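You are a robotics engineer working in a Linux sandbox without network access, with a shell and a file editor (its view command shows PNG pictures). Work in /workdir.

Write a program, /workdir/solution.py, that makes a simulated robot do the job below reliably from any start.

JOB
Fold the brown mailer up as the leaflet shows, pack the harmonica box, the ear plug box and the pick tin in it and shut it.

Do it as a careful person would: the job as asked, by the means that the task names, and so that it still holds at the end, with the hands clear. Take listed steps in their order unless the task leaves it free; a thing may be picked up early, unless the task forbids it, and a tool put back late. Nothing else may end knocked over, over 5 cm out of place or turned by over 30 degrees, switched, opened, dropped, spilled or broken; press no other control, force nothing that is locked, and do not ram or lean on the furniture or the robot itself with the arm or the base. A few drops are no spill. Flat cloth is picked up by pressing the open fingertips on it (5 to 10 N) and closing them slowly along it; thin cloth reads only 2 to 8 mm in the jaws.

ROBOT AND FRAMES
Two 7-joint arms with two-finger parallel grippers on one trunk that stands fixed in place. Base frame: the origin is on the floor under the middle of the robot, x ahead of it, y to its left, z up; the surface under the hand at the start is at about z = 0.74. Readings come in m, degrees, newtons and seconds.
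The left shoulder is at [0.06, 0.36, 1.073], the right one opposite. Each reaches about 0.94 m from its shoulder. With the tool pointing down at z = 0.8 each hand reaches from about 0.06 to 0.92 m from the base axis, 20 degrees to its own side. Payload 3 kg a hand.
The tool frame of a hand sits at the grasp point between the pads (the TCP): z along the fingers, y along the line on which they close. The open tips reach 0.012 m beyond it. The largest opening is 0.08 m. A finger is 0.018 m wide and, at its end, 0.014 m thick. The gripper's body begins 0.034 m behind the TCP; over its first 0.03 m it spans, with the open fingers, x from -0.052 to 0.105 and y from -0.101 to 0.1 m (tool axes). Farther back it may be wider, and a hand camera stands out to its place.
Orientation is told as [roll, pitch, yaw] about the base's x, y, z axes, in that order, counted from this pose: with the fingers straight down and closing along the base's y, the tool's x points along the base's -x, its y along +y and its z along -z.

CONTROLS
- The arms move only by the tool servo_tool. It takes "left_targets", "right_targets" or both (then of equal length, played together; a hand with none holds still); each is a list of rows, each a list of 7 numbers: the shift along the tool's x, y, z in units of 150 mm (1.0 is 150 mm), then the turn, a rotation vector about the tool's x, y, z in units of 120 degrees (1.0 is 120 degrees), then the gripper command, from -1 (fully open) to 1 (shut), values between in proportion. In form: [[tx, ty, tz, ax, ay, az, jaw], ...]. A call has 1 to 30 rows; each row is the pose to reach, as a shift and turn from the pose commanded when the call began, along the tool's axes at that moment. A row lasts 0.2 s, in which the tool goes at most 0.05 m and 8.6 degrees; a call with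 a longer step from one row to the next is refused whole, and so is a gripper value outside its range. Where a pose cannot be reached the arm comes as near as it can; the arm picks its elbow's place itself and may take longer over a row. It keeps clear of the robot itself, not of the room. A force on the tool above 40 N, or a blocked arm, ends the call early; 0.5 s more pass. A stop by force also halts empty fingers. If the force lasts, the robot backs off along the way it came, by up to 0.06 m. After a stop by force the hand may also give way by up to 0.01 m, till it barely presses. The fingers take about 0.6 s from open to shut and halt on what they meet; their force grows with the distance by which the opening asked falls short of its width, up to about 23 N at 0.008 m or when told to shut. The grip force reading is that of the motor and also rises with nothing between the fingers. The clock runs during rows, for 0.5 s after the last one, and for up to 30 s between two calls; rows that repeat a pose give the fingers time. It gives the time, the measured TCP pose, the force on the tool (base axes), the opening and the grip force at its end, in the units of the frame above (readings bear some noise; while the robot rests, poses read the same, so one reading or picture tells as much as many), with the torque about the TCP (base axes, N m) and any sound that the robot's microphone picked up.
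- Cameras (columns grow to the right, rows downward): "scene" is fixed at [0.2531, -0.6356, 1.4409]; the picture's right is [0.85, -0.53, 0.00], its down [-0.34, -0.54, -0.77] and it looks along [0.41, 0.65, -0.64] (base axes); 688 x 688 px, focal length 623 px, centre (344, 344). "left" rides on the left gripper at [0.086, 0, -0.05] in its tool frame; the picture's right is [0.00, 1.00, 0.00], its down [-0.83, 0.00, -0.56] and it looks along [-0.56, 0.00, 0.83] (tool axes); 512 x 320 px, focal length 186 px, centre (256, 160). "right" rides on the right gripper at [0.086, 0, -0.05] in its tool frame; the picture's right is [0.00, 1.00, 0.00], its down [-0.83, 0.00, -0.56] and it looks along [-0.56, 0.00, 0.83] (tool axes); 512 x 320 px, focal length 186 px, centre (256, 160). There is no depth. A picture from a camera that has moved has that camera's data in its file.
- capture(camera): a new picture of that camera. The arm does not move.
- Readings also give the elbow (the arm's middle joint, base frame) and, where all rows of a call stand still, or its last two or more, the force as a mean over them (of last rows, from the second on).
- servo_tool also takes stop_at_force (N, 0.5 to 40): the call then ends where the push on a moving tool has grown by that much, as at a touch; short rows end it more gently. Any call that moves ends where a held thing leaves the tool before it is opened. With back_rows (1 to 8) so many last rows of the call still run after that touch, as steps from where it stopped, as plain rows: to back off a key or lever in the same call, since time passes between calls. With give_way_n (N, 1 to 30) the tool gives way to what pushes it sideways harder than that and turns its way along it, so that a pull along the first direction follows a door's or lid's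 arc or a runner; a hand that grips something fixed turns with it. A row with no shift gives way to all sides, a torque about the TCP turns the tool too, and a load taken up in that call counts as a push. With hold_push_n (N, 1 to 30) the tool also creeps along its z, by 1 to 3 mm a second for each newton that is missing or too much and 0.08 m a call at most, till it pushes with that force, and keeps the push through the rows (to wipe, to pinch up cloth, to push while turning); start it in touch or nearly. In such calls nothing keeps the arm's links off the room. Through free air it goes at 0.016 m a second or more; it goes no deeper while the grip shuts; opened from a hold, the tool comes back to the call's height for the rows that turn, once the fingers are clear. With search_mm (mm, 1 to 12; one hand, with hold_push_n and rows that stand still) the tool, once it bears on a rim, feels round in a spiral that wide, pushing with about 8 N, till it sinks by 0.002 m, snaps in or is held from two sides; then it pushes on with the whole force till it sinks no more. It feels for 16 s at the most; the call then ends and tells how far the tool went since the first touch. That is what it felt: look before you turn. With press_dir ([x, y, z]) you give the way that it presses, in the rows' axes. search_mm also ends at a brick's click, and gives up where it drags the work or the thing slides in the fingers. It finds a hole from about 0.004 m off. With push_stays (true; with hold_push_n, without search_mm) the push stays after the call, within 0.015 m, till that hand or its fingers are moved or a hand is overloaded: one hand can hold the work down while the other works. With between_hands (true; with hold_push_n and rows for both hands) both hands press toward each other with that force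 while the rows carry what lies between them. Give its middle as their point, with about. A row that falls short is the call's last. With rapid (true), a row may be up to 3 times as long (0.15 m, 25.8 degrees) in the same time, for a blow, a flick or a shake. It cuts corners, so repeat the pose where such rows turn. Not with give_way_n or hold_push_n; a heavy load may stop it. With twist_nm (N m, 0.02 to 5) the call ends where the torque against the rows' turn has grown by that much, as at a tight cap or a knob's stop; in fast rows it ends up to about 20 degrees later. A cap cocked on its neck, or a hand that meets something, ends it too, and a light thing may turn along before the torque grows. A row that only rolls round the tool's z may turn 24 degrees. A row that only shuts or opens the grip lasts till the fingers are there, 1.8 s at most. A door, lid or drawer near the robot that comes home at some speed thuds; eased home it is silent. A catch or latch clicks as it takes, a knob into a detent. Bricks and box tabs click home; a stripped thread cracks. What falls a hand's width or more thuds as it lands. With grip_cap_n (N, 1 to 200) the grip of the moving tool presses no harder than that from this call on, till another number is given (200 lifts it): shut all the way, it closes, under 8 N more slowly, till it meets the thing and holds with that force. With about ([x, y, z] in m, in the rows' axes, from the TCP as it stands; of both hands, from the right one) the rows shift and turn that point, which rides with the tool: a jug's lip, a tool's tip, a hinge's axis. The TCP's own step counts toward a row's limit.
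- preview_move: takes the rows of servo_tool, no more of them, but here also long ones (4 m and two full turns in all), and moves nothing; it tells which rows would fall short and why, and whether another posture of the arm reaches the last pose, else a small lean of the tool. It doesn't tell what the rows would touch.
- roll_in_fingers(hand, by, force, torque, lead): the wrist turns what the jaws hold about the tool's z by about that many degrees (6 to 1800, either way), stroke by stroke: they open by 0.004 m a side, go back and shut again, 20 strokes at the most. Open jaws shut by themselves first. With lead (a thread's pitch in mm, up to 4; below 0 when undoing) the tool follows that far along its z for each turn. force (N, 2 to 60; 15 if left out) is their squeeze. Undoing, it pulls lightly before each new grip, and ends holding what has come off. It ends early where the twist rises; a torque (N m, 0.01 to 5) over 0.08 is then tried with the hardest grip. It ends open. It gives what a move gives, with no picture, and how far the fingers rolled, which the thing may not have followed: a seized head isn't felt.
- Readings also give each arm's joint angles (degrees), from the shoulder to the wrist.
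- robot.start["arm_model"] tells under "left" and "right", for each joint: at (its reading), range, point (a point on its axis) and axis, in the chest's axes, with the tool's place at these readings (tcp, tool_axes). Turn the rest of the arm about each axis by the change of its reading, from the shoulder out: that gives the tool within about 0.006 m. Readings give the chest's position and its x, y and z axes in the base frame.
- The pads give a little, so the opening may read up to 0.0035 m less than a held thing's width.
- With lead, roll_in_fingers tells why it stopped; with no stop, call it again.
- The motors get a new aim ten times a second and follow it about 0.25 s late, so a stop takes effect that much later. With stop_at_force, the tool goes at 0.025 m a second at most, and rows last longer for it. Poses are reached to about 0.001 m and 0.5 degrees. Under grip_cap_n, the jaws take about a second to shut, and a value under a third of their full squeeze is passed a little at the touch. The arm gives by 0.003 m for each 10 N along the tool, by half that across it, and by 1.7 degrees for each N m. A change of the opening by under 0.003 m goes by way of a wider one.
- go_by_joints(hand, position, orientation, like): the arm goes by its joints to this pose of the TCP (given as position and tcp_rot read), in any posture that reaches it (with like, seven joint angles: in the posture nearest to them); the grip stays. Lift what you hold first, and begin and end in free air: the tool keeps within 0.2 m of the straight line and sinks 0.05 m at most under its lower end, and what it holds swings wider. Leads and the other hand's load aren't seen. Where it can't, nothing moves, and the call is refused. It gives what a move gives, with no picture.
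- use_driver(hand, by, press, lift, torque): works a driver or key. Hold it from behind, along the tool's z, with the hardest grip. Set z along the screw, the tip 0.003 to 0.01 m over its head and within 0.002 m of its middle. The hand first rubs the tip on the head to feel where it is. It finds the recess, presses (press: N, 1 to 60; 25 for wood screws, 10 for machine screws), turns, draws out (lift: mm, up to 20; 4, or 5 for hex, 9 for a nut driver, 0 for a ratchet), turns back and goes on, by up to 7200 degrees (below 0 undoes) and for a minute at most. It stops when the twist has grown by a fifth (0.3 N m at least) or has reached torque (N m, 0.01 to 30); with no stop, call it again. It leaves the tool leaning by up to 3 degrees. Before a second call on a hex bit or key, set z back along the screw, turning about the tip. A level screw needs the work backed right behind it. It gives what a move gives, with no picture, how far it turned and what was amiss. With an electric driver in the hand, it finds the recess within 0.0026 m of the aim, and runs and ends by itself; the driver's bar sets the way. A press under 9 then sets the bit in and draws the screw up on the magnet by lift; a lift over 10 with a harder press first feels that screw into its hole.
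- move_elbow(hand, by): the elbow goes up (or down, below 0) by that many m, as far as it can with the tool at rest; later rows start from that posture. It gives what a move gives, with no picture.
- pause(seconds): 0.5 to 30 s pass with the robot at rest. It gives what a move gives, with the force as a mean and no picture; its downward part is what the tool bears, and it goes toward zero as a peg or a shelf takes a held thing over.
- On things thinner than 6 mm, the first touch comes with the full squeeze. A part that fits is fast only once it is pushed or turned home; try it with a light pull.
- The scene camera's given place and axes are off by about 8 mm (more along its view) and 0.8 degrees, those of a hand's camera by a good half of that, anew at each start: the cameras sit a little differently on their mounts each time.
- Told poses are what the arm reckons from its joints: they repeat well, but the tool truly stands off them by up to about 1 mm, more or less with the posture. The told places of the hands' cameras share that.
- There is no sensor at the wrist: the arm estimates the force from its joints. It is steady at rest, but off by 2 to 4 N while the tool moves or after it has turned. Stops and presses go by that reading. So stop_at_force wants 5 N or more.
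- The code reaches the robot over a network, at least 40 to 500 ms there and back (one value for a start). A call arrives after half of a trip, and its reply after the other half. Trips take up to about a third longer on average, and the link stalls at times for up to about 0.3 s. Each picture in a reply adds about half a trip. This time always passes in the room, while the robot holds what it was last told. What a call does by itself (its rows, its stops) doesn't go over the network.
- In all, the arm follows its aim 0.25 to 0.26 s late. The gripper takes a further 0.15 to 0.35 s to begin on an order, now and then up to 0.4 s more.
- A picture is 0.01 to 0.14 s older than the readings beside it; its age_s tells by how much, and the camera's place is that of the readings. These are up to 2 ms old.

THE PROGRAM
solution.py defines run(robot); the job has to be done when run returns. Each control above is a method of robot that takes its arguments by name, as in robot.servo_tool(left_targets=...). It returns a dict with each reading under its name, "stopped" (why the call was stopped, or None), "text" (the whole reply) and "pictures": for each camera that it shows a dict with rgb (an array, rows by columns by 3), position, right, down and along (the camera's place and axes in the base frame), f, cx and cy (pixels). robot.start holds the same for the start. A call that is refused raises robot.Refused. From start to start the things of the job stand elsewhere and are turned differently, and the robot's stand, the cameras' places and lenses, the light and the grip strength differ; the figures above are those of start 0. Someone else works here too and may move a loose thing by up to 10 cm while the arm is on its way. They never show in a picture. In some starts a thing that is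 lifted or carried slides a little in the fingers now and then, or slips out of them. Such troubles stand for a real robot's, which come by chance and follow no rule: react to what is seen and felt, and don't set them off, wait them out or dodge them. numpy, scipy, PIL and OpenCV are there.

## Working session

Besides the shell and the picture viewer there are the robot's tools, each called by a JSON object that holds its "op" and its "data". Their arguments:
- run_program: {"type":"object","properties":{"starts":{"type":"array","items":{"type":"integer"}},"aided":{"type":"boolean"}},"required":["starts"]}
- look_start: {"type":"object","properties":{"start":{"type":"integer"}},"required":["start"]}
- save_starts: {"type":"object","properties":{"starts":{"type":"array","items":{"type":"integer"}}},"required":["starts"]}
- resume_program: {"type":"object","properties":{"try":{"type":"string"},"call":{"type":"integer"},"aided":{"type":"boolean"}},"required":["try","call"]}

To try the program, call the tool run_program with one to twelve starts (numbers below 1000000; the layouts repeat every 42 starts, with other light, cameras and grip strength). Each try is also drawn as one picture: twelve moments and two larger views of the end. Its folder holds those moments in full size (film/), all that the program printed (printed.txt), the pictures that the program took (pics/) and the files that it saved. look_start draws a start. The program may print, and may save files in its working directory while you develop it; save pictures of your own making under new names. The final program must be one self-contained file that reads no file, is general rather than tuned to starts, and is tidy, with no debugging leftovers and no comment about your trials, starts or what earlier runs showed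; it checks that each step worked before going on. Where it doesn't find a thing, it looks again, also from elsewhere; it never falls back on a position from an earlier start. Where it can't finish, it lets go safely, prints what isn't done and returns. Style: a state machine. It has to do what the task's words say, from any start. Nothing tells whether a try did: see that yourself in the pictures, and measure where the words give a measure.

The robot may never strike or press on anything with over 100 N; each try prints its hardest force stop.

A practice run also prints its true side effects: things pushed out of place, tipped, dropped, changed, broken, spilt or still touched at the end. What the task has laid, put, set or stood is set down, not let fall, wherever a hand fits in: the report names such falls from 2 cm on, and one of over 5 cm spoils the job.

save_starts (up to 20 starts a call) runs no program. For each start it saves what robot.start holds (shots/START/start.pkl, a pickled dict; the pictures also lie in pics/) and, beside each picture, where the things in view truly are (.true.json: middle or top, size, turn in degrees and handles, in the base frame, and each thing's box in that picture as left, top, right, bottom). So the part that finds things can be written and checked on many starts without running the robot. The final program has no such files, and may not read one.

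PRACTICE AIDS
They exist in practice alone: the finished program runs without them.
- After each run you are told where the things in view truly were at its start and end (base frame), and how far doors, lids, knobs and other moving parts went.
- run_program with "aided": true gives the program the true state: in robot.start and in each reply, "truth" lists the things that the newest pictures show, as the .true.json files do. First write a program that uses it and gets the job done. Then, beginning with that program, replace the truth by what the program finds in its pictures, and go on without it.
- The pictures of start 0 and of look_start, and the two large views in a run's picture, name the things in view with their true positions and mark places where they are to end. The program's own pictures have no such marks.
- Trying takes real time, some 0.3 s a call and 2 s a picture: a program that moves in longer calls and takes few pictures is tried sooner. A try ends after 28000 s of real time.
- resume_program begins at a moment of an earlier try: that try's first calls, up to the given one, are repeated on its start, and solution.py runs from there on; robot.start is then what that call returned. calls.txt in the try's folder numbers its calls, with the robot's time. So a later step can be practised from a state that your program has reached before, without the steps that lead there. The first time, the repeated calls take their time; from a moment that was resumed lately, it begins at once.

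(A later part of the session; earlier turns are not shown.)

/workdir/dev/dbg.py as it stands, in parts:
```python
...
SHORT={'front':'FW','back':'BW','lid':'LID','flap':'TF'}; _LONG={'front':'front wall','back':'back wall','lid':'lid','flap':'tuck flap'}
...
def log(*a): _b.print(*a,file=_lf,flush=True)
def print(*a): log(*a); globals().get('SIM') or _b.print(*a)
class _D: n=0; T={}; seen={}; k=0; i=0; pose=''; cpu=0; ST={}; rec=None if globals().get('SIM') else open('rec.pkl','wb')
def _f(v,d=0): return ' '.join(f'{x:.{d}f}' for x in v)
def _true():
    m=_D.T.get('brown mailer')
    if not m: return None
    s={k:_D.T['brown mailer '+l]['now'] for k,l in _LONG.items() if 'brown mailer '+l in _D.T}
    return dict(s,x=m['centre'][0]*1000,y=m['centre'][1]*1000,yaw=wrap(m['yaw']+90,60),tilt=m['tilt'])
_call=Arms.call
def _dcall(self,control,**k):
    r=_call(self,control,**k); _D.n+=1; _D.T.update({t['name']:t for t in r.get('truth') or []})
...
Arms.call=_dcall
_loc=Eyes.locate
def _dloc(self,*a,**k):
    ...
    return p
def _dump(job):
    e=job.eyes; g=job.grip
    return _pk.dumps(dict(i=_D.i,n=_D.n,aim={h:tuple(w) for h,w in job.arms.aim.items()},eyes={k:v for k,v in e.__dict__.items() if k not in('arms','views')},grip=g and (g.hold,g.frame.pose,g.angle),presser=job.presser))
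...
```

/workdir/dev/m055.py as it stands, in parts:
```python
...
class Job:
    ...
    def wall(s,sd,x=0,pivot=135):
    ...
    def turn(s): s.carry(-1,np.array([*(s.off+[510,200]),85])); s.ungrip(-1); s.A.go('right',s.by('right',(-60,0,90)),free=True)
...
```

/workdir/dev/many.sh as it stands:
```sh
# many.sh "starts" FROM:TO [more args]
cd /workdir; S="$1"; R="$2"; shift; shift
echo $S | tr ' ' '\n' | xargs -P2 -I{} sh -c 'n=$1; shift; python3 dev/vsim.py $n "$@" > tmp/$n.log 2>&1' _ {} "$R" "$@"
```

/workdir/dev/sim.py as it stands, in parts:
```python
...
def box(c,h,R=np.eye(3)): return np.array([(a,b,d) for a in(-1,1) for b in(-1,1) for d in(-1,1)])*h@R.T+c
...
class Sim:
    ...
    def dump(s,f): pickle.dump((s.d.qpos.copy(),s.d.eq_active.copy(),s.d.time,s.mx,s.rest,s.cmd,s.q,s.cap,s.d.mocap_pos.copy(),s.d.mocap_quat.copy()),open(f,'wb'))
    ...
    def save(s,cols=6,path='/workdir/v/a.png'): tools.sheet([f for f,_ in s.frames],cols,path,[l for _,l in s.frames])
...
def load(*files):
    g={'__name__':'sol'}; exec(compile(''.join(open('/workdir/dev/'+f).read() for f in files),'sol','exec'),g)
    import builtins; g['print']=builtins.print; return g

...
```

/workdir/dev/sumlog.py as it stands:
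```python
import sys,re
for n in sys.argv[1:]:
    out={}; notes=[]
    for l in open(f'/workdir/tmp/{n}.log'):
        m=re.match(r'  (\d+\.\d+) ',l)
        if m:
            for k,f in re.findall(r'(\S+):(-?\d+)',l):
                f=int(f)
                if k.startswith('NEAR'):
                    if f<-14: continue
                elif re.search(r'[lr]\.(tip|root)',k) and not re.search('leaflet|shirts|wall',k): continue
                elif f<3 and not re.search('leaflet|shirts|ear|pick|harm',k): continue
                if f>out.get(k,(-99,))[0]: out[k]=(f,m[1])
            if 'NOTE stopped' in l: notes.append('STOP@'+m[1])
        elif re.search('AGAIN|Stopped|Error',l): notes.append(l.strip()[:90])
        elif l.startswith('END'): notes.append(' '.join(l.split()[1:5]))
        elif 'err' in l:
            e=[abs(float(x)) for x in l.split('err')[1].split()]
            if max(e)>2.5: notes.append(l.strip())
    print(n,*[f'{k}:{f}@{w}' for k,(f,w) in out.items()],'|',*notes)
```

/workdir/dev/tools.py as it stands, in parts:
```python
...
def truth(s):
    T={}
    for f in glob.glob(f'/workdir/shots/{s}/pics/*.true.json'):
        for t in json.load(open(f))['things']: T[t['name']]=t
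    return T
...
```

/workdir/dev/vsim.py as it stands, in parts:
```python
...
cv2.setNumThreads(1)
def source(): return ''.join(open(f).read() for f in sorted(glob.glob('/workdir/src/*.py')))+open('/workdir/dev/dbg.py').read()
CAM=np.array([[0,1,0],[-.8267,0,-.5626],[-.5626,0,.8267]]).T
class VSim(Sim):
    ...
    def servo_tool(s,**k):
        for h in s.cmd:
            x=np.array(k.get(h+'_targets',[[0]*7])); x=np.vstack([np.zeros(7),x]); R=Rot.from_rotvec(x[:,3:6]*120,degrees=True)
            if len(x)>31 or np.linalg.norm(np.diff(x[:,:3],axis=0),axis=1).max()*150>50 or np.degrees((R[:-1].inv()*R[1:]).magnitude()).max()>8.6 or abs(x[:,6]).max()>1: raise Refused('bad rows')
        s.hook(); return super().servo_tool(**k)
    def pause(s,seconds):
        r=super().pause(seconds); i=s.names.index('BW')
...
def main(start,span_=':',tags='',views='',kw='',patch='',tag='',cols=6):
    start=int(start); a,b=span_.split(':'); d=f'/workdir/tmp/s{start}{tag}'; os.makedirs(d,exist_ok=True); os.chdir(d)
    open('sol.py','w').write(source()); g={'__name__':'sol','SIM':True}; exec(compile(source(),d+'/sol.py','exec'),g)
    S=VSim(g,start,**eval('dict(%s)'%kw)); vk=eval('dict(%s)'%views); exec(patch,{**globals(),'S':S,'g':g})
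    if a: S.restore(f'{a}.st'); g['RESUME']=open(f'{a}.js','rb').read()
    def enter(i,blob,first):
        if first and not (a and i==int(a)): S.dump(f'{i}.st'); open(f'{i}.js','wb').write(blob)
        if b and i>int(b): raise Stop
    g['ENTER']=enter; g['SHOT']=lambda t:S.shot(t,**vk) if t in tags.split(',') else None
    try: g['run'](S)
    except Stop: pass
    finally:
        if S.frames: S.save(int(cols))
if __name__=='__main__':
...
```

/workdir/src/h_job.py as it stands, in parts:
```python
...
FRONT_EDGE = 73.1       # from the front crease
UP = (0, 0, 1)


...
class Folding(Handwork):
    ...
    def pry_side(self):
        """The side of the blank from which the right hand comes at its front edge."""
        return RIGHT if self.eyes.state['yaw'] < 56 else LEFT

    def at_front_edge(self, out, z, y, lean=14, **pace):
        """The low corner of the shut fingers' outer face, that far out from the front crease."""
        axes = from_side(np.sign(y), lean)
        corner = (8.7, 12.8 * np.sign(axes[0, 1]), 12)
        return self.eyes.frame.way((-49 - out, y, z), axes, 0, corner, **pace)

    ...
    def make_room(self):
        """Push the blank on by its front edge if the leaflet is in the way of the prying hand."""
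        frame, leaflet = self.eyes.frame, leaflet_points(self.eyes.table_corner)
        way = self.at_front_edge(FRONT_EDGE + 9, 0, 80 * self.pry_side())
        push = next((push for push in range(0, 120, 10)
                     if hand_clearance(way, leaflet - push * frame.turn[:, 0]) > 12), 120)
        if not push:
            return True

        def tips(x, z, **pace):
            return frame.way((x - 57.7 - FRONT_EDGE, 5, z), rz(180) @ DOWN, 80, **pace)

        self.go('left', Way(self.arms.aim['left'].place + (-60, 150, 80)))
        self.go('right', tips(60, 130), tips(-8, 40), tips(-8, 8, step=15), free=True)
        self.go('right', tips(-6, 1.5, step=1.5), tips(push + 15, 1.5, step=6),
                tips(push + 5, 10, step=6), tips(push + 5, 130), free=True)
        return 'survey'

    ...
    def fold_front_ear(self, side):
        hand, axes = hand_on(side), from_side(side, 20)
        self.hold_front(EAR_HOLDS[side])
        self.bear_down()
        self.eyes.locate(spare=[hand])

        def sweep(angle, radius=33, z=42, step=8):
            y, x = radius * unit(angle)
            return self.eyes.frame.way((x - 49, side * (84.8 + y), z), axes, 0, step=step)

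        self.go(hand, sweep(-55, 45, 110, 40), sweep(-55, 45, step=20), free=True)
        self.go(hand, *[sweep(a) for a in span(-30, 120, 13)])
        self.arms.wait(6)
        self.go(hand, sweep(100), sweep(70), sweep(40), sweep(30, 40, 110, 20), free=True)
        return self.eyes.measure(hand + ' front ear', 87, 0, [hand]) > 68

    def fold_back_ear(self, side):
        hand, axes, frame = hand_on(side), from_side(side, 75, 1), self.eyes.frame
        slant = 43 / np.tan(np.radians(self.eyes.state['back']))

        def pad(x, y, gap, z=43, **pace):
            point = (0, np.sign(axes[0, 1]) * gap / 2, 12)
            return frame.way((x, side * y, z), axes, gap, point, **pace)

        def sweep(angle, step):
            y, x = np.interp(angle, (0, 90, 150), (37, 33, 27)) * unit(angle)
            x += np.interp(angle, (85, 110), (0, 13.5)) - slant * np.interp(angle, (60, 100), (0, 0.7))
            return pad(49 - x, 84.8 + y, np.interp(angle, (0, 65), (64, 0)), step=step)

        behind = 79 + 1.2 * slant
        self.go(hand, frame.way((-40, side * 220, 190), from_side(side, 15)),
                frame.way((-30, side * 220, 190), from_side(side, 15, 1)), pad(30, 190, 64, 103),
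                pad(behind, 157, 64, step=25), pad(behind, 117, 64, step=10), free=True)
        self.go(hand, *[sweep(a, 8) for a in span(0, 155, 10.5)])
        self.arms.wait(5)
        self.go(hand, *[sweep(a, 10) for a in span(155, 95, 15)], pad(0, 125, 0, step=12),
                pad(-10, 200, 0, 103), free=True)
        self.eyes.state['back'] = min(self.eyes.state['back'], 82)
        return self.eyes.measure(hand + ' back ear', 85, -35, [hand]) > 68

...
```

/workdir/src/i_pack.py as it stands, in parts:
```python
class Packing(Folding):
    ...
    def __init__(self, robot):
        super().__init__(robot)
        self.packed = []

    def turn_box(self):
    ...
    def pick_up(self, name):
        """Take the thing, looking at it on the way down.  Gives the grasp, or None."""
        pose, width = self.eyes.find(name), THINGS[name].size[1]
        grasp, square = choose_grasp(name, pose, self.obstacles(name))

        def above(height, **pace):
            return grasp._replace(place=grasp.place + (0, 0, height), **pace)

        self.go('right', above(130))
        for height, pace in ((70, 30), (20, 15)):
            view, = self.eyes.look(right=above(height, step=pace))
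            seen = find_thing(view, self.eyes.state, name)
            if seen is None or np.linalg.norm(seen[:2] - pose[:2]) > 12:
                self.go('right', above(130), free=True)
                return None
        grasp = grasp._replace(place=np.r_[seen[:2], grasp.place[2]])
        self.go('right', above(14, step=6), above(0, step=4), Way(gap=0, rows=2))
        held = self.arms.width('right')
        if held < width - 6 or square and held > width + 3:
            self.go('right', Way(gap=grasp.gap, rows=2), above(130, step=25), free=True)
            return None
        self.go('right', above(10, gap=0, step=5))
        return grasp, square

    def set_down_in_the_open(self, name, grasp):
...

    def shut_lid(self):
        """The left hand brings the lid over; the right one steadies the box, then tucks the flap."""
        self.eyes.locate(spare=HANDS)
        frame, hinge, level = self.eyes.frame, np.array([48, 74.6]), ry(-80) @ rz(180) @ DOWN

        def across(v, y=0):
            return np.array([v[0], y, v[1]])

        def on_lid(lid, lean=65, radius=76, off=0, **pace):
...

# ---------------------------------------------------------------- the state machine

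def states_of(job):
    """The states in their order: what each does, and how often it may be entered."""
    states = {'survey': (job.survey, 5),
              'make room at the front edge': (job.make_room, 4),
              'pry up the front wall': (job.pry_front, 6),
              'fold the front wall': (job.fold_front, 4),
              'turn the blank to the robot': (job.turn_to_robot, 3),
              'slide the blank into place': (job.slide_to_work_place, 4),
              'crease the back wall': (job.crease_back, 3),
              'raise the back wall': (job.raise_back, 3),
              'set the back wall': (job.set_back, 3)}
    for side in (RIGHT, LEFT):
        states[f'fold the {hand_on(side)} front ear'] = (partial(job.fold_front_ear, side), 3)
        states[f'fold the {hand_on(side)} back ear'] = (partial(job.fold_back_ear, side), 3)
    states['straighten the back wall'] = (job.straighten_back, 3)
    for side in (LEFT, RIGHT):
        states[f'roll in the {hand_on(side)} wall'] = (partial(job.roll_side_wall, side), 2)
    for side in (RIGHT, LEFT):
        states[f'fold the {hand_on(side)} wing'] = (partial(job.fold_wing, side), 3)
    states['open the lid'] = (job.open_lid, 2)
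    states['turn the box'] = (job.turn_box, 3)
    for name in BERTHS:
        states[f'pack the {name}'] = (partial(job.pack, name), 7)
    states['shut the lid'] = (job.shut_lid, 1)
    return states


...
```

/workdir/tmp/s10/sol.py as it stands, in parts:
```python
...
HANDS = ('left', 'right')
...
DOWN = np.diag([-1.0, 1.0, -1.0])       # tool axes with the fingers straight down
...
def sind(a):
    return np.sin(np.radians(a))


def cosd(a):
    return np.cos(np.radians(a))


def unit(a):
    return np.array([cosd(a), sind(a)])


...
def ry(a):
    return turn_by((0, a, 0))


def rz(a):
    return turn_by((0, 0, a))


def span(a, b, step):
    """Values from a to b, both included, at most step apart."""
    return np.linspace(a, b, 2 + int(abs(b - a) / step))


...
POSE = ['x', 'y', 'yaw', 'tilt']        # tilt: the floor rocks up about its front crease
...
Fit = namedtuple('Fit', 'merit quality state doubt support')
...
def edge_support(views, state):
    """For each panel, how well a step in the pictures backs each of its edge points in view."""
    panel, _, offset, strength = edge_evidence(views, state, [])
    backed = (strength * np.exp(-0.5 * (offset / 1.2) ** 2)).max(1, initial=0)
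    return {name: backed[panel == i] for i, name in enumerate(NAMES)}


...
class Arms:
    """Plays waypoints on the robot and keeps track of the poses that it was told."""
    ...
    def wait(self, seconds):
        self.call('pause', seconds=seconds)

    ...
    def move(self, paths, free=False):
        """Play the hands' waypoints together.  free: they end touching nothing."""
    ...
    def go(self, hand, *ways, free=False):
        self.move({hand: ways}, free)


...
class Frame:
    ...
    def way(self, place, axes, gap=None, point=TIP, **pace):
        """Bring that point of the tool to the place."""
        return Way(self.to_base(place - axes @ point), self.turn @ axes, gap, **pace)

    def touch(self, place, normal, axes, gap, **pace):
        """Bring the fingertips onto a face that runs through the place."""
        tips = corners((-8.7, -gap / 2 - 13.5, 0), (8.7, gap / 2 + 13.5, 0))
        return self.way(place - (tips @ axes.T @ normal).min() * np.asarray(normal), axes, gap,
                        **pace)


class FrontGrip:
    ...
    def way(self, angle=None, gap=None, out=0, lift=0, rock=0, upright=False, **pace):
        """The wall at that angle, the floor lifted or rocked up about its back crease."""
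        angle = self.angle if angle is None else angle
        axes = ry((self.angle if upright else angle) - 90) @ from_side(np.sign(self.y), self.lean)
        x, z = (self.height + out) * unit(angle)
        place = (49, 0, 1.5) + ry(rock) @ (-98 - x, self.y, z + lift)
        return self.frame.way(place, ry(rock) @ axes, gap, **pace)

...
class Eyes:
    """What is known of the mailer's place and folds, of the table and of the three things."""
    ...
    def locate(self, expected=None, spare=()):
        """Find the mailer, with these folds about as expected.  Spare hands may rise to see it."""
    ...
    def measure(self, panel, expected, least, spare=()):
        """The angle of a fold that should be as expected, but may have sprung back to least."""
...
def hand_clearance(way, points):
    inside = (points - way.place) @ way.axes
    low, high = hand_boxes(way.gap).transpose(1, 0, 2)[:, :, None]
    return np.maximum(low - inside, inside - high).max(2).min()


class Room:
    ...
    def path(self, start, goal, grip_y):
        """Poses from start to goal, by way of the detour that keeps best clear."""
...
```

```bash
cd /workdir && python3 - <<'EOF'
import re
p='src/i_pack.py'; s=open(p).read()
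a=s.index('    def shut_lid(self):'); b=s.index('# ---------------------------------------------------------------- the state machine')
new='''    def on_lid(self, lid, lean=65, radius=76, off=0, **pace):
        """The left fingertips on the outside of the lid."""
        x, z = LID_CREASE + radius * unit(90 + lid) + (1.5 + off) * unit(lid)
        return self.eyes.frame.touch((x, 15, z), (cosd(lid), 0, sind(lid)), ry(lean) @ DOWN, 60,
                                     **pace)

    def from_front(self, x, z, slope=0, **pace):
        """The right fingertips, nearly level, on a face that looks to the front."""
        return self.eyes.frame.touch((x, -15, z), (-cosd(slope), 0, sind(slope)),
                                     ry(-80) @ rz(180) @ DOWN, 60, **pace)

    def on_flap(self, lid, slope, radius, **pace):
        x, z = (LID_CREASE + 94.5 * unit(90 + lid) + radius * unit(270 - slope)
                + 1.5 * unit(180 - slope))
        return self.from_front(x, z, slope, **pace)

    def bring_lid_over(self):
        """The left hand brings the lid over till its wings are in; the right one steadies the box."""
        self.eyes.locate(spare=HANDS)
        frame, front, on_lid = self.eyes.frame, self.from_front, self.on_lid
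        self.arms.move({'left': [frame.way((200, 0, 220), ry(20) @ DOWN), on_lid(-97, 75, 160),
                                 on_lid(-97, 75, 86, step=15)],
                        'right': [frame.way((-150, 0, 150), ry(-20) @ rz(90) @ DOWN),
                                  front(-90, 100), front(-41, 92, step=15)]}, free=True)
        self.go('right', front(-41, 84, step=4), front(-41, 77.5, step=1.5),
                front(-37, 77.5, step=1.5))
        self.go('left', *[on_lid(a, np.interp(a, (-40, 30), (75, 65)),
                                 np.interp(a, (-70, -30), (86, 76)), step=12)
                          for a in span(-97, TUCKING_LID, 7.6)])
        self.arms.wait(3)
        self.go('right', front(-38, 85, step=3), front(-100, 86, step=20), front(-110, 150), free=True)
        return self.eyes.measure('lid', TUCKING_LID, 0) > TUCKING_LID - 12

    def tuck_flap(self):
        """Bend the flap down, and lower the lid till the flap is behind the front wall."""
        self.go('right', self.on_flap(TUCKING_LID, 88, 50, step=20),
                *[self.on_flap(TUCKING_LID, a, np.interp(a, (9, 75), (34, 50)), step=8)
                  for a in span(75, 9, 12)])
        lids = span(TUCKING_LID, 61, 3)
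        self.arms.move({'left': [self.on_lid(a) for a in lids],
                        'right': [self.on_flap(a, 9, np.interp(a, (42, 61), (34, 24))) for a in lids]})
        self.go('right', self.from_front(-70, 100, step=10), self.from_front(-130, 110), free=True)
        self.eyes.state.update(lid=58, front=83)
        return self.eyes.measure('flap', 103, 60) > 92

    def press_lid_shut(self):
        """Press the lid down, and meanwhile push back the front wall that the flap has spread."""
        front, on_lid = self.from_front, self.on_lid
        self.go('left', *[on_lid(a, np.interp(a, (61, 75), (65, 20)), step=6)
                          for a in span(np.clip(self.eyes.state['lid'] - 8, 61, 80), 86, 4)],
                on_lid(90, 20, off=-6, step=1.5))
        self.go('right', front(-75, 66, step=20), front(-62, 66, step=5), front(-48, 66, step=1.5))
        self.arms.wait(6)
        self.go('left', on_lid(90, 20, off=10, step=3), on_lid(90, 20, 20, 100), free=True)
        self.go('right', front(-62, 66, step=3), front(-130, 110, step=25), free=True)
        self.eyes.state.update(lid=88, flap=91, back=90)
        return self.eyes.measure('front', 88, 70, HANDS) > 82 and self.eyes.measure('lid', 88, 50) > 82


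'''
s=s[:a]+new+s[b:]
s=s.replace("""    states['shut the lid'] = (job.shut_lid, 1)
""","""    states['bring the lid over'] = (job.bring_lid_over, 1)
    states['tuck the flap in'] = (job.tuck_flap, 1)
    states['press the lid shut'] = (job.press_lid_shut, 3)
""")
s=s.replace("""        self.packed = []
""","""        self.grasp = None           # where the thing in the right hand was taken
""")
s=s.replace("""        self.go('right', above(10, gap=0, step=5))
        return grasp, square
""","""        self.grasp = grasp
        self.go('right', above(10, gap=0, step=5))
        return grasp, square
""")
open(p,'w').write(s)
p='src/h_job.py'; s=open(p).read()
s=s.replace("UP = (0, 0, 1)\n","LID_CREASE = np.array([48, 74.6])       # X and height\nTUCKING_LID = 42        # the lid's angle at which the flap still clears the front wall\nUP = (0, 0, 1)\n")
s=s.replace("""        way = self.at_front_edge(FRONT_EDGE + 9, 0, 80 * self.pry_side())
        push = next((push for push in range(0, 120, 10)
                     if hand_clearance(way, leaflet - push * frame.turn[:, 0]) > 12), 120)
""","""        ways = [self.at_front_edge(FRONT_EDGE + 9, 0, y * self.pry_side()) for y in (17, 50, 80)]
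        push = next((push for push in range(0, 120, 10) if all(
            hand_clearance(way, leaflet - push * frame.turn[:, 0]) > 12 for way in ways)), 120)
""")
s=s.replace("' front ear', 87, 0, [hand]) > 68","' front ear', 87, 0, [hand]) > 60").replace("' back ear', 85, -35, [hand]) > 68","' back ear', 85, -35, [hand]) > 60")
open(p,'w').write(s)
EOF
python3 dev/vsim.py 10 23: tags=23.4,24.1,24.3,25.2 "views=views=((180,5),),span=.5,size=450" cols=4 > tmp/10.log 2>&1; cut -c1-200 tmp/10.log; ls tmp/s10/*.png; grep -n "def save" -A6 dev/sim.py | cut -c1-200
```

```text
-- 23 bring the lid over #0
  loc #2 q=0.49/707 moved -0 -0 -0 err 0.7 -0.2 -0.0
  23.1 #3 t=414 L60 R60 FW=82 BW=83 LID=-67 TF=62 LFE=91 LBE=90 LW=90 LO=45 LT=101 LI=82 RFE=89 RBE=89 RW=87 RO=90 RT=83 RI=96 | 510 198 85 0
  23.2 #4 t=420 L60 R60  | 510 197 85 0
  23.3 #5 t=421 L60 R60 LID=-64 TF=68 TF~l.cam:0
  23.4 #6 t=424 l60 R60[1 -1 9]  FW~r.tipm:7 FW~r.tipp:5
  23.5 #7 t=428 L60 r60[1 -1 8] BW=91 LID=38 LBE=97 LO=50 | 510 197 84 1 base~ear:2 FW~r.tipp:5 FW~r.tipm:7 LID~l.tipp:1 FW~r.rootp:4
  23.6 #8 t=429 l60 r60[1 -1 8]  | 510 197 84 0 FW~r.rootp:4 FW~r.tipm:5 FW~r.rootm:1 LID~l.tipp:1
  23.7 #9 t=431 l60 R60  FW~r.rootp:4 FW~r.tipm:5 LID~l.tipp:1
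  loc #11 q=0.59/335 moved -2 -2 -1 err -0.0 -0.6 -0.2
  meas LID=46 (3/18) true 39
-- 24 tuck the flap in #11
  24.1 #12 t=435 l60 R60 LID=42 TF=123 | 509 197 85 0 LID~l.tipp:2 TF~r.tipm:2
  24.2 #13 t=437 L60 R60 LID=62 TF=104 LO=47 | 509 197 84 0 LID~l.tipp:2 LID~l.tipm:2 TF~r.tipm:2 TF~r.tipp:1
  24.3 #14 t=438 l60 R60 TF=100 LBE=94 LID~l.tipp:0 LID~l.tipm:1 TF~r.tipm:1
  loc #16 q=0.54/548 moved -0 -0 0 err -0.1 -0.5 0.0
  meas TF=96 (35/160) true 100
-- 25 press the lid shut #16
  25.1 #17 t=443 L60 r60 LID=93 TF=86 | 509 196 84 0 LID~l.tipp:2 LID~l.tipm:3
  25.2 #18 t=446 l60 R60 FW=90 LFE=94 | 509 197 84 0 LID~l.tipp:2 LID~l.tipm:3 FW~r.tipp:3 NEAR-cam/cam:-3
  25.3 #19 t=447 l60 r60 RW=90 | 509 198 84 0 FW~r.tipp:2 LID~l.tipp:2 LID~l.tipm:3
  25.4 #20 t=449 L60 r60  | 509 199 84 0 FW~r.tipp:1 LID~l.tipp:1 LID~l.tipm:2 FW~r.tipm:1 NEAR-cam/cam:-3
  25.5 #21 t=452 l60 R60 FW=82 LID=89 TF=90 LFE=90 | 509 198 84 0 FW~r.tipp:1 FW~r.tipm:1
  loc #23 q=0.50/776 moved 0 1 -0 err 0.0 -0.5 0.0
  meas FW=83 (124/189) true 82
  loc #25 q=0.49/776 moved -0 0 0 err -0.0 -0.4 0.0
  meas LID=89 (55/80) true 89
The mailer is folded, packed and shut.
END FW=82 BW=91 LID=89 TF=90 LFE=90 LBE=95 LW=90 LO=46 LT=101 LI=82 RFE=89 RBE=89 RW=90 RO=90 RT=83 RI=96
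224:    def save(s,cols=6,path='/workdir/v/a.png'): tools.sheet([f for f,_ in s.frames],cols,path,[l for _,l in s.frames])
225-def faces(V):
226-    H=ConvexHull(V); out=[]; seen=[]
227-    for e in H.equations:
228-        if any(np.abs(e-q).max()<1e-5 for q in seen): continue
229-        seen.append(e); i=np.where(np.abs(V@e[:3]+e[3])<1e-7)[0]; c=V[i]-V[i].mean(0); u=c[0]; w=np.cross(e[:3],u)
230-        out.append(i[np.argsort(np.arctan2(c@w,c@u))])ls: cannot access 'tmp/s10/*.png': No such file or directory
```

```bash
cd /workdir && python3 - <<'EOF'
p='src/i_pack.py'; s=open(p).read()
s=s.replace("(61, 75), (65, 20)), step=6)","(61, 75), (65, 38)), step=6)").replace("on_lid(90, 20, off=-6","on_lid(90, 38, off=-6").replace("on_lid(90, 20, off=10, step=3), on_lid(90, 20, 20, 100)","on_lid(90, 38, off=10, step=3), on_lid(90, 20, 0, 100)").replace(", 66, step=",", 62, step=")
open(p,'w').write(s)
EOF
python3 dev/vsim.py 10 23: tags=23.5,24.1,24.3,25.2 "views=views=((180,5),),span=.5,size=450" cols=4 > tmp/10.log 2>&1; grep " 25\." tmp/10.log | cut -c1-200
```

```text
  25.1 #17 t=442 L60 r60 LID=93 TF=86 LID~l.tipp:2 LID~l.tipm:2
  25.2 #18 t=446 l60 R60 FW=90 LFE=93 | 509 198 84 0 base~ear:2 LID~l.tipp:2 LID~l.tipm:2 FW~r.tipp:2 FW~r.tipm:1 NEAR-cam/cam:-8
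  25.3 #19 t=447 l60 r60  FW~r.tipp:2 FW~r.tipm:1 LID~l.tipp:2 LID~l.tipm:2
  25.4 #20 t=449 L60 r60  | 509 199 84 0 FW~r.tipp:1 FW~r.tipm:1 LID~l.tipp:1 LID~l.tipm:2 NEAR-cam/cam:-10
  25.5 #21 t=451 l60 R60 FW=83 FW~r.tipm:1
```

View /workdir/v/a.png

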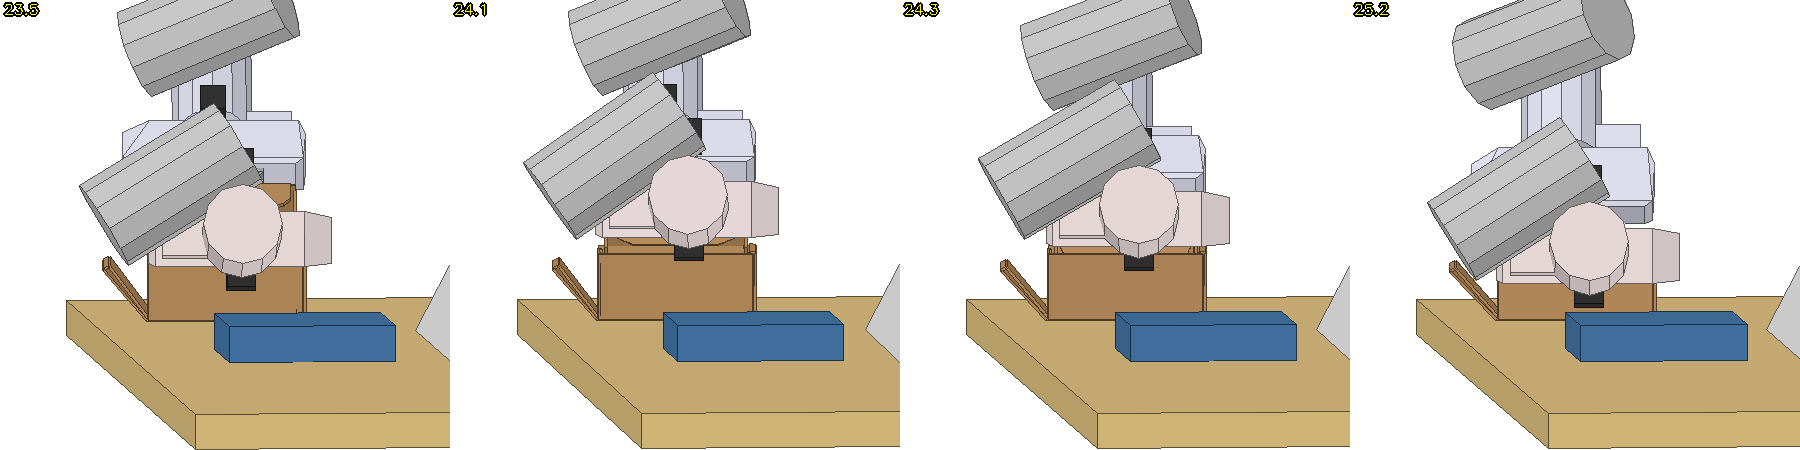

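```bash
cd /workdir && python3 - <<'EOF'
p='src/i_pack.py'; s=open(p).read()
s=s.replace("def from_front(self, x, z, slope=0, **pace):","def from_front(self, x, z, slope=0, y=-15, **pace):").replace("touch((x, -15, z), (-cosd","touch((x, y, z), (-cosd")
s=s.replace("        front, on_lid = self.from_front, self.on_lid\n","        front, on_lid = partial(self.from_front, y=-35), self.on_lid\n")
open(p,'w').write(s)
p='dev/dbg.py'; s=open(p).read()
a=s.index('_loc=Eyes.locate'); b=s.index('def _dump')
s=s[:a]+'''RESCUE=True
_vis=None if globals().get('SIM') else open('vis.pkl','wb')
def _case(kind,**k):
    if _vis:
        k['views']=[(v.n,v.hand,v.hands) for v in k['views']]; _pk.dump(dict(k,kind=kind,i=_D.i,n=_D.n,true=_true(),T=dict(_D.T)),_vis); _vis.flush()
_view=Arms.view
def _dview(self,hand): v=_view(self,hand); v.n=_D.n; return v
Arms.view=_dview
_loc=Eyes.locate
def _dloc(self,expected=None,spare=()):
    t0=_time.process_time(); p0=self.frame.pose; s0=dict(self.state)
    try: f=_loc(self,expected,spare)
    except Trouble:
        if not (RESCUE and _true()): _case('loc',before=s0,expected=expected,views=self.views,after=None); raise
        f=None
    t=_true(); _case('loc',before=s0,expected=expected,views=self.views,after=f and dict(self.state)); e=t and [self.state[k]-t[k] for k in POSE[:3]]
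    log(f"  loc #{_D.n} "+(f"q={f.quality:.2f}/{sum(map(len,f.support.values()))}" if f else 'LOST')+f" v{len(self.views)} {_time.process_time()-t0:.1f}s moved {_f(self.frame.pose-p0)}",*([f"err {_f(e,1)}"] if t else []))
    if RESCUE and t and (not f or (np.abs(e)>(5,5,2.5)).any()): log('  RESCUE pose'); self.state.update({k:t[k] for k in POSE[:3]}); f=Fit(0,1,dict(self.state),{},{})
    return f
Eyes.locate=_dloc
_meas=Eyes.measure
def _dmeas(self,panel,expected,least,*a,**k):
    v=_meas(self,panel,expected,least,*a,**k); t=_true() or {}; s=edge_support(self.views,self.state)[panel]
    log(f"  meas {SHORT[panel]}={v:.0f} ({s.sum():.0f}/{len(s)}) true {t.get(panel,np.nan):.0f}"); _case('meas',panel=panel,expected=expected,least=least,views=self.views,after=dict(self.state))
    if RESCUE and abs(t.get(panel,v)-v)>12: log('  RESCUE angle'); v=self.state[panel]=t[panel]
    return v
Eyes.measure=_dmeas
_ft=find_thing
def find_thing(view,state,name,*a):
    p=_ft(view,state,name,*a); t=_D.T.get(name)
    if name in _D.name:
        log('  thing',name,'None' if p is None else _f(p),*(['true',_f(np.array(t['centre'])*1000),_f([t['yaw'],t.get('tilt',0)])] if t else [])); _case('thing',name=name,args=a,views=[view],after=dict(state),pose=p)
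    return p
'''+s[b:]
s=s.replace("_call=Arms.call\n","""_call=Arms.call
""")
open(p,'w').write(s)
p='dev/sumlog.py'; s=open(p).read()
s=s.replace("'AGAIN|Stopped|Error'","'AGAIN|Stopped|Error|RESCUE'").replace("open(f'/workdir/tmp/{n}.log')","open(n+'/log.txt' if '/' in n else f'/workdir/tmp/{n}.log')")
open(p,'w').write(s)
# the stand-in's wall: once clicked, hold it square
p='dev/vsim.py'; s=open(p).read()
s=s.replace("        s.hook(); return super().servo_tool(**k)\n","""        s.hook(); r=super().servo_tool(**k)
        for n in 'LR':
            if s.d.eq_active[s.m.eq(n+'lock').id]:
                for j,a in ((n+'O',90),(n+'T',83),(n+'I',97)): s.m.jnt_range[s.m.joint(j).id]=np.radians([a-1,a+1])
                if n=='R':
                    for j in ('FW','BW'): s.m.jnt_range[s.m.joint(j).id,0]=np.radians(86)
        return r
""")
open(p,'w').write(s)
EOF
grep -n "def truth" -B1 -A6 dev/tools.py | cut -c1-200; python3 - <<'EOF'
import sys; sys.path.insert(0,'/workdir/dev')
import tools,pickle
f=open('/workdir/runs/055_start10/rec.pkl','rb'); R=[]
try:
    while 1: R.append(pickle.load(f))
except EOFError: pass
for r in R[-3:-1]:
    print(r[0],[t['name'].replace('brown mailer','bm') for t in r[2]['truth']])
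for t in R[-2][2]['truth'][:3]: print(t)
EOF
```

```text
11-    return cv2.remap(pic['rgb'],(uv[...,0]-.5).astype('f4'),(uv[...,1]-.5).astype('f4'),cv2.INTER_CUBIC)
12:def truth(s):
13-    T={}
14-    for f in glob.glob(f'/workdir/shots/{s}/pics/*.true.json'):
15-        for t in json.load(open(f))['things']: T[t['name']]=t
16-    return T
17-def start(s): return pickle.load(open(f'/workdir/shots/{s}/start.pkl','rb'))
18-def loadpic(path):
capture ['bm', 'bm lid', 'bm tuck flap', 'bm front wall', 'bm left wall top', 'bm back wall', 'bm right front ear', 'bm right wall top', 'bm left inner wall', 'bm right lid wing', 'bm left front ear', 'bm left outer wall', 'bm right inner wall', 'bm right outer wall', 'folded blue baby shirt', 'folded grey baby shirt']
capture ['bm', 'bm lid', 'bm tuck flap', 'bm front wall', 'bm left wall top', 'bm back wall', 'bm right front ear', 'bm right wall top', 'bm left inner wall', 'bm left front ear', 'bm left outer wall', 'bm right inner wall', 'bm right outer wall', 'folded blue baby shirt', 'folded grey baby shirt', 'mailer leaflet']
{'name': 'brown mailer', 'centre': [0.509, 0.195, 0.741], 'size': [0.176, 0.098, 0.003], 'yaw': -5.0, 'tilt': 0, 'foot_top_z': [0.74, 0.743]}
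{'name': 'brown mailer lid', 'centre': [0.509, 0.195, 0.817], 'moves': 'turns', 'axis': [1.0, -0.09, 0.0], 'pivot': [0.513, 0.242, 0.814], 'now': 85.7, 'shut_open': [90.0, 0.0]}
{'name': 'brown mailer tuck flap', 'centre': [0.505, 0.148, 0.787], 'handles': [[0.505, 0.147, 0.762]], 'moves': 'turns', 'axis': [1.0, -0.09, 0.0], 'pivot': [0.505, 0.148, 0.82], 'now': 92.4, 'shut_open': [90.0, 0.0]}
```

```bash
cd /workdir && S="31 3 9 5 22 33"; time sh dev/many.sh "$S" : ; python3 dev/sumlog.py $S | cut -c1-900
```

```text
31 RW~r.cam:4@10.2 LW~l.cam:6@12.2 NEAR-body/blk:-14@14.11 LT~l.body:38@14.17 RT~r.body:17@15.21 leaflet~r.body:70@16.3 | STOP@16.3 STOP@16.4 STOP@16.5 Stopped at "fold the right wing": a hand is blocked. FW=86 BW=86 LID=-0 TF=0
3 RW~r.cam:3@10.2 LW~l.cam:3@12.2 LT~l.body:41@14.17 r.body~shirts:100@15.10 harmonica~r.body:11@15.10 | RESCUE angle AGAIN fold the right back ear False loc #174 q=0.42/457 v2 0.8s moved -0 -2 0 err 0.2 -3.3 0.3 loc #224 q=0.44/782 v2 0.4s moved -3 0 -0 err -2.8 0.2 -0.4 STOP@24.2 STOP@24.3 STOP@24.4 Stopped at "tuck the flap in": a hand is blocked. FW=85 BW=88 LID=29 TF=72
9 RW~r.cam:4@10.8 LW~l.cam:3@12.2 LT~l.body:42@14.18 RT~r.body:14@15.21 right~UNREACH:404@21.1 | AGAIN fold the right back ear False RESCUE angle RESCUE angle STOP@25.1 FW=86 BW=89 LID=91 TF=88
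5 LW~l.cam:4@12.2 NEAR-fore/fore:-1@14.10 NEAR-fore/wrist:-1@14.16 TF~l.wrist:10@14.11 LT~l.body:9@14.17 RT~r.body:30@15.22 leaflet~r.body:53@16.3 l.fore~r.l7:361@18.6 NEAR-fore/l7:0@17.4 NEAR-tip/blk:-13@17.6 left~UNREACH:20@17.7 RW~r.body:4@17.11 LID~r.body:14@17.11 FW~r.body:321@18.6 | AGAIN make room at the front edge survey STOP@18.4 STOP@18.5 STOP@18.6 Stopped at "open the lid": a hand is blocked. STOP@18.7 STOP@18.8 STOP@18.9 FW=84 BW=86 LID=-54 TF=59
22 NEAR-wrist/pilot:-13@2.8 RW~r.cam:4@10.2 LW~l.cam:6@12.2 LT~l.body:29@14.17 RT~r.body:13@15.21 right~UNREACH:414@21.1 | RESCUE angle RESCUE angle STOP@25.1 FW=85 BW=89 LID=91 TF=88
33 RW~r.cam:5@10.2 LW~l.cam:6@12.2 LT~l.body:47@14.16 RT~r.body:12@15.21 right~UNREACH:930@23.2 | RESCUE angle AGAIN fold the right back ear False RESCUE angle RESCUE angle RESCUE angle STOP@25.1 FW=85 BW=89 LID=91 TF=88
real	5m35.951s
user	10m15.750s
sys	0m0.748s
```

```bash
cd /workdir && cat dev/sweep.py | cut -c1-220; sed -n 171,223p dev/sim.py | cut -c1-240; for n in 31 3 9 5 22 33; do echo $n $(grep -E "survey .*corner" tmp/$n.log | tail -1 | sed 's/.*corner//') $(grep -E "^  5\.[0-9]+ .*\|" tmp/$n.log | tail -1 | sed 's/.*|//' | cut -c1-16); done
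```

```text
# sweep.py hand stages "poses" "psis"
import sys; sys.path.insert(0,'/workdir/dev')
from sim import *
h=sys.argv[1]; sd=1 if h=='left' else -1; names=sys.argv[2].split(','); mod=tools.start(29)['arm_model'][h]; rg=np.array(mod['range'])
P={n:pickle.load(open(f'/workdir/tmp/{n}.path','rb'))[0] for n in names}; c0=np.array([.48,.26,0])
for x,y,a in eval(sys.argv[3]):
    Q=rmat([0,0,np.radians(a)]); T=lambda p,R:(Q@(p-c0)+[x/1000,y/1000,0],Q@R)
    for psi in eval(sys.argv[4]):
        q=np.array(mod['at'],float); p,R=T(*P[names[0]][0][1][h]); t0,Ra,_,_=fk(mod,q); yaw=np.arctan2(*(R@R0)[[1,0],0]); yaw=(yaw+sd*1.2+np.pi)%(2*np.pi)-np.pi-sd*1.2
        for u in np.linspace(0,1,20): q,_=ik(mod,q,t0+(p-t0)*u,rmat([0,0,yaw*u])@R0)
        q=with_swivel(mod,q,p,rmat([0,0,yaw])@R0,sd,psi); q0=q.copy(); o=''; last=None
        for n in names:
            E=0; j6=99; mg=np.full(7,99.)
            for _,c,_ in P[n]:
                if last is not None and np.linalg.norm(c[h][0]-last[0])+.2*np.abs(c[h][1]-last[1]).max()<.012: continue
                last=c[h]; q,e=ik(mod,q,*T(*c[h])); E=max(E,e); j6=min(j6,q[5]); mg=np.minimum(mg,np.minimum(q-rg[:,0],rg[:,1]-q))
            o+=f' {n}:{j6:.0f}'+(f'/j{mg.argmin()+1}m{mg.min():.0f}' if mg.min()<15 else '')+(f'/E{E*1000:.0f}' if E>.002 else '')
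        print((x,y,a),psi,np.round(q0).astype(int).tolist() if len(sys.argv)>5 else '',o,f'psi{swivel(mod,q,sd):.0f}')
        d=s.d; r={'stopped':stopped,'text':'t: 0'+('\n'+stopped if stopped else '')+''.join('\nheard: '+x for x in s.sound),'t':d.time,'pictures':{}}
        if s.sound: r['sound']='a click'
        s.sound=[]
        for h,(b,v,fq,fv) in s.hid.items():
            r[h+'_position']=d.xpos[b].round(4).tolist(); r[h+'_tcp_rot']=Rot.from_matrix(d.xmat[b].reshape(3,3)@R0).as_euler('xyz',degrees=True).round(2).tolist()
            r[h+'_wrist_force']=s.F[h].round(1).tolist(); r[h+'_grip_width']=d.qpos[fq]+d.qpos[fq+1]; r[h+'_joint angles']=s.q[h].round(1).tolist(); r[h+'_grasp_force']=max(0,-d.qfrc_applied[fv])
        R=d.body('base').xmat.reshape(3,3)
        T=[{'name':'brown mailer','centre':d.body('base').xpos.tolist(),'yaw':np.degrees(np.arctan2(R[1,0],R[0,0]))-90,'tilt':int(round(np.degrees(np.arccos(min(1,R[2,2])))))}]
        T+=[{'name':'brown mailer '+LONG[n],'now':float(np.degrees(d.qpos[a])),'pivot':d.body(n).xpos.tolist()} for n,a in zip(s.names,s.qa)]
        for n in ITEMS:
            if n in s.boxes:
                R=d.body(n).xmat.reshape(3,3); T.append({'name':n,'centre':d.body(n).xpos.tolist(),'yaw':np.degrees(np.arctan2(R[1,0],R[0,0])),'tilt':int(round(np.degrees(np.arccos(min(1,R[2,2])))))})
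        r['truth']=T; r['contacts']=' '.join(f'{a}~{b}:{f:.0f}' for (a,b),f in s.con.items() if f>(.3 if '.' in a+b else 2) and not ('.tip' in a+b and f>9)); s.con={}
        if s.near[0]<22: r['contacts']+=f' NEAR-{s.near[1]}:{-s.near[0]:.0f}'
        s.near=(60,'')
        return r
    def servo_tool(s,left_targets=None,right_targets=None,stop_at_force=None,grip_cap_n=None):
        P={h:np.array(x) for h,x in(('left',left_targets),('right',right_targets)) if x}; a={h:list(s.cmd[h]) for h in P}; F0=dict(s.F); stop=None
        if grip_cap_n:
            for h in P: s.cap[h]=min(23,grip_cap_n)
        for i in range(len(next(iter(P.values())))):
            tg={h:[a[h][0]+a[h][1]@x[i,:3]*.15,a[h][1]@rmat(np.radians(x[i,3:6]*120)),(1-x[i,6])*.04] for h,x in P.items()}
            mv=max(np.linalg.norm(tg[h][0]-s.cmd[h][0])+np.linalg.norm(rvec(tg[h][1].T@s.cmd[h][1])) for h in P); dg=max(abs(tg[h][2]-s.cmd[h][2]) for h in P)
            s.play(tg,max(0.2,dg/.08*.7) if mv<1e-6 else 0.2)
            for h in s.cmd:
                if np.linalg.norm(s.F[h])>40 or (stop_at_force and h in P and np.linalg.norm(s.F[h]-F0[h])>stop_at_force): stop=f'stopped in row {i+1} ({h} hand): force; commanded pose'
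            if stop:
                for h in P: b=s.hid[h][0]; s.cmd[h][:2]=s.d.xpos[b].copy(),s.d.xmat[b].reshape(3,3).copy()
                break
        s.play({},0.3); return s.reply(stop)
    def dump(s,f): pickle.dump((s.d.qpos.copy(),s.d.eq_active.copy(),s.d.time,s.mx,s.rest,s.cmd,s.q,s.cap,s.d.mocap_pos.copy(),s.d.mocap_quat.copy()),open(f,'wb'))
    def restore(s,f):
        s.d.qpos[:],s.d.eq_active[:],s.d.time,s.mx,s.rest,s.cmd,s.q,s.cap,s.d.mocap_pos[:],s.d.mocap_quat[:]=pickle.load(open(f,'rb'))
        mujoco.mj_forward(s.m,s.d); s.play({},0.1); s.con={}; s.start=s.reply(); s.start['arm_model']=s.mod
    def go_by_joints(s,hand,position,orientation,like):
        p=np.array(position); R=Rot.from_euler('xyz',orientation,degrees=True).as_matrix()@R0; q,e=ik(s.mod[hand],like,p,R); q0=s.q[hand].copy()
        for u in np.linspace(0,1,9)[1:]:
            s.q[hand]=q0+(q-q0)*u; s.play({hand:[*fk(s.mod[hand],s.q[hand])[:2],s.cmd[hand][2]]},.2)
        s.home=hand; s.play({hand:[p,R,s.cmd[hand][2]]},0.4); return s.reply()
    def pause(s,seconds): s.fast=seconds; s.play({},1); s.fast=1; return s.reply()
    def capture(s,camera): r=s.reply(); r['pictures']={camera:None}; return r
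    def polys(s,skip=('fore',)):
        if not hasattr(s,'faces'):
            s.faces={n:(V,faces(V)) for n,V in {**s.meshes,**{n:box([0,0,0],h) for n,h in s.boxes.items()}}.items()}
        out=[]
        for n,(V,F) in s.faces.items():
            if s.col[n] is None or n[2:] in skip: continue
            o=s.d.geom(n) if n in s.boxes else s.d.body(int(s.m.geom(n).bodyid[0])); Wd=V@o.xmat.reshape(3,3).T+o.xpos
            out+=[(Wd[f],s.col[n]) for f in F]
        return out
    def shot(s,label,views=((180,15),(90,10),(215,45)),span=.42,size=330,at=(0,0,.1)):
        B=s.d.body('base'); R=B.xmat.reshape(3,3); a=np.degrees(np.arctan2(R[1,0],R[0,0])); P=s.polys()
        for k,(az,el) in enumerate(views): s.frames.append((render(P,B.xpos+R@at,az+a,el,span,size),label if k==0 else ''))
31 [252. 428.] {'e': '289 -164 76', 'p': '515 -89 128', 'h': '410 -127 52'} 492 258 -0 0
3 [404. 564.] {'e': '448 -49 74', 'h': '564 -50 179', 'p': '671 -8 80'} 503 270 0 1
9 [448. 420.] {'e': '528 -106 51', 'h': '651 -134 2', 'p': '757 -37 19'} 548 259 -0 0
5 [304. 532.] {'e': '364 -2 67', 'p': '568 7 112', 'h': '469 11 160'} 503 313 -0 1
22 [452. 428.] {'e': '508 -150 92', 'h': '663 -142 8', 'p': '695 10 61'} 551 259 -0 1
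33 [352. 540.] {'e': '410 -32 81', 'p': '635 91 27', 'h': '630 -1 6'} 497 300 0 0
```

```bash
cd /workdir && sed -n 231,260p dev/sim.py | grep -n "def " ; python3 - <<'EOF'
p='/workdir/dev/vsim.py'; s=open(p).read()
s=s.replace("        if first and not (a","        S.stage=i\n        if first and not (a").replace("        if S.frames: S.save(int(cols))","        pickle.dump(S.path,open('path.pkl','wb'))\n        if S.frames: S.save(int(cols))")
open(p,'w').write(s)
import sys; sys.path.insert(0,'/workdir/dev')
import tools,numpy as np
from collections import defaultdict
G=defaultdict(list)
for n in range(40):
    T=tools.truth(n); sh=np.array(T.get('folded blue baby shirt',{'centre':[.545,-.295,.77]})['centre']); off=sh-[.545,-.295,.77]+{8:(-.05,0,0),16:(-.05,.05,0),18:(-.05,.05,0),25:(.1,.05,0),33:(0,.1,0),38:(-.05,0,0)}.get(n,0)
    G[tuple(np.round(off[:2]*1000).astype(int).tolist())].append(n)
for k in sorted(G): print(k,G[k])
EOF
sh dev/many.sh "10 29" : ; python3 dev/sumlog.py 10 29 | cut -c1-900
```

```text
2:def render(polys,at,az,el,span,size):
12:def load(*files):
16:def swivel(mod,q,sd):
19:def with_swivel(mod,q,p,R,sd,psi):
(-100, -50) [32]
(-100, 0) [31]
(-50, -100) [6]
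(-50, -50) [14, 30]
(-50, 0) [8, 11, 19, 38]
(-50, 50) [13, 16, 18, 34]
(-50, 100) [5]
(0, -50) [4, 20, 26, 35]
(0, 0) [1, 2, 10, 24, 29]
(0, 100) [33, 39]
(50, -100) [23]
(50, -50) [7, 12, 15, 28, 36, 37]
(50, 0) [0, 27]
(50, 50) [21]
(50, 100) [3, 17]
(100, 0) [9, 22]
(100, 50) [25]
10 NEAR-wrist/pilot:-13@2.8 RW~r.cam:3@10.2 LW~l.cam:6@12.2 NEAR-body/blk:-14@14.11 LT~l.body:34@14.18 RT~r.body:10@15.21 | RESCUE angle RESCUE angle RESCUE angle STOP@25.1 FW=85 BW=90 LID=91 TF=88
29 LW~l.cam:6@12.2 LT~l.body:31@14.17 RT~r.body:10@15.21 base~ear:2@23.5 | RESCUE angle AGAIN pack the pick tin False loc #257 q=0.41/634 v2 1.1s moved 5 -1 -0 err 4.5 -0.7 -0.1 RESCUE angle STOP@25.1 FW=85 BW=89 LID=91 TF=88
```

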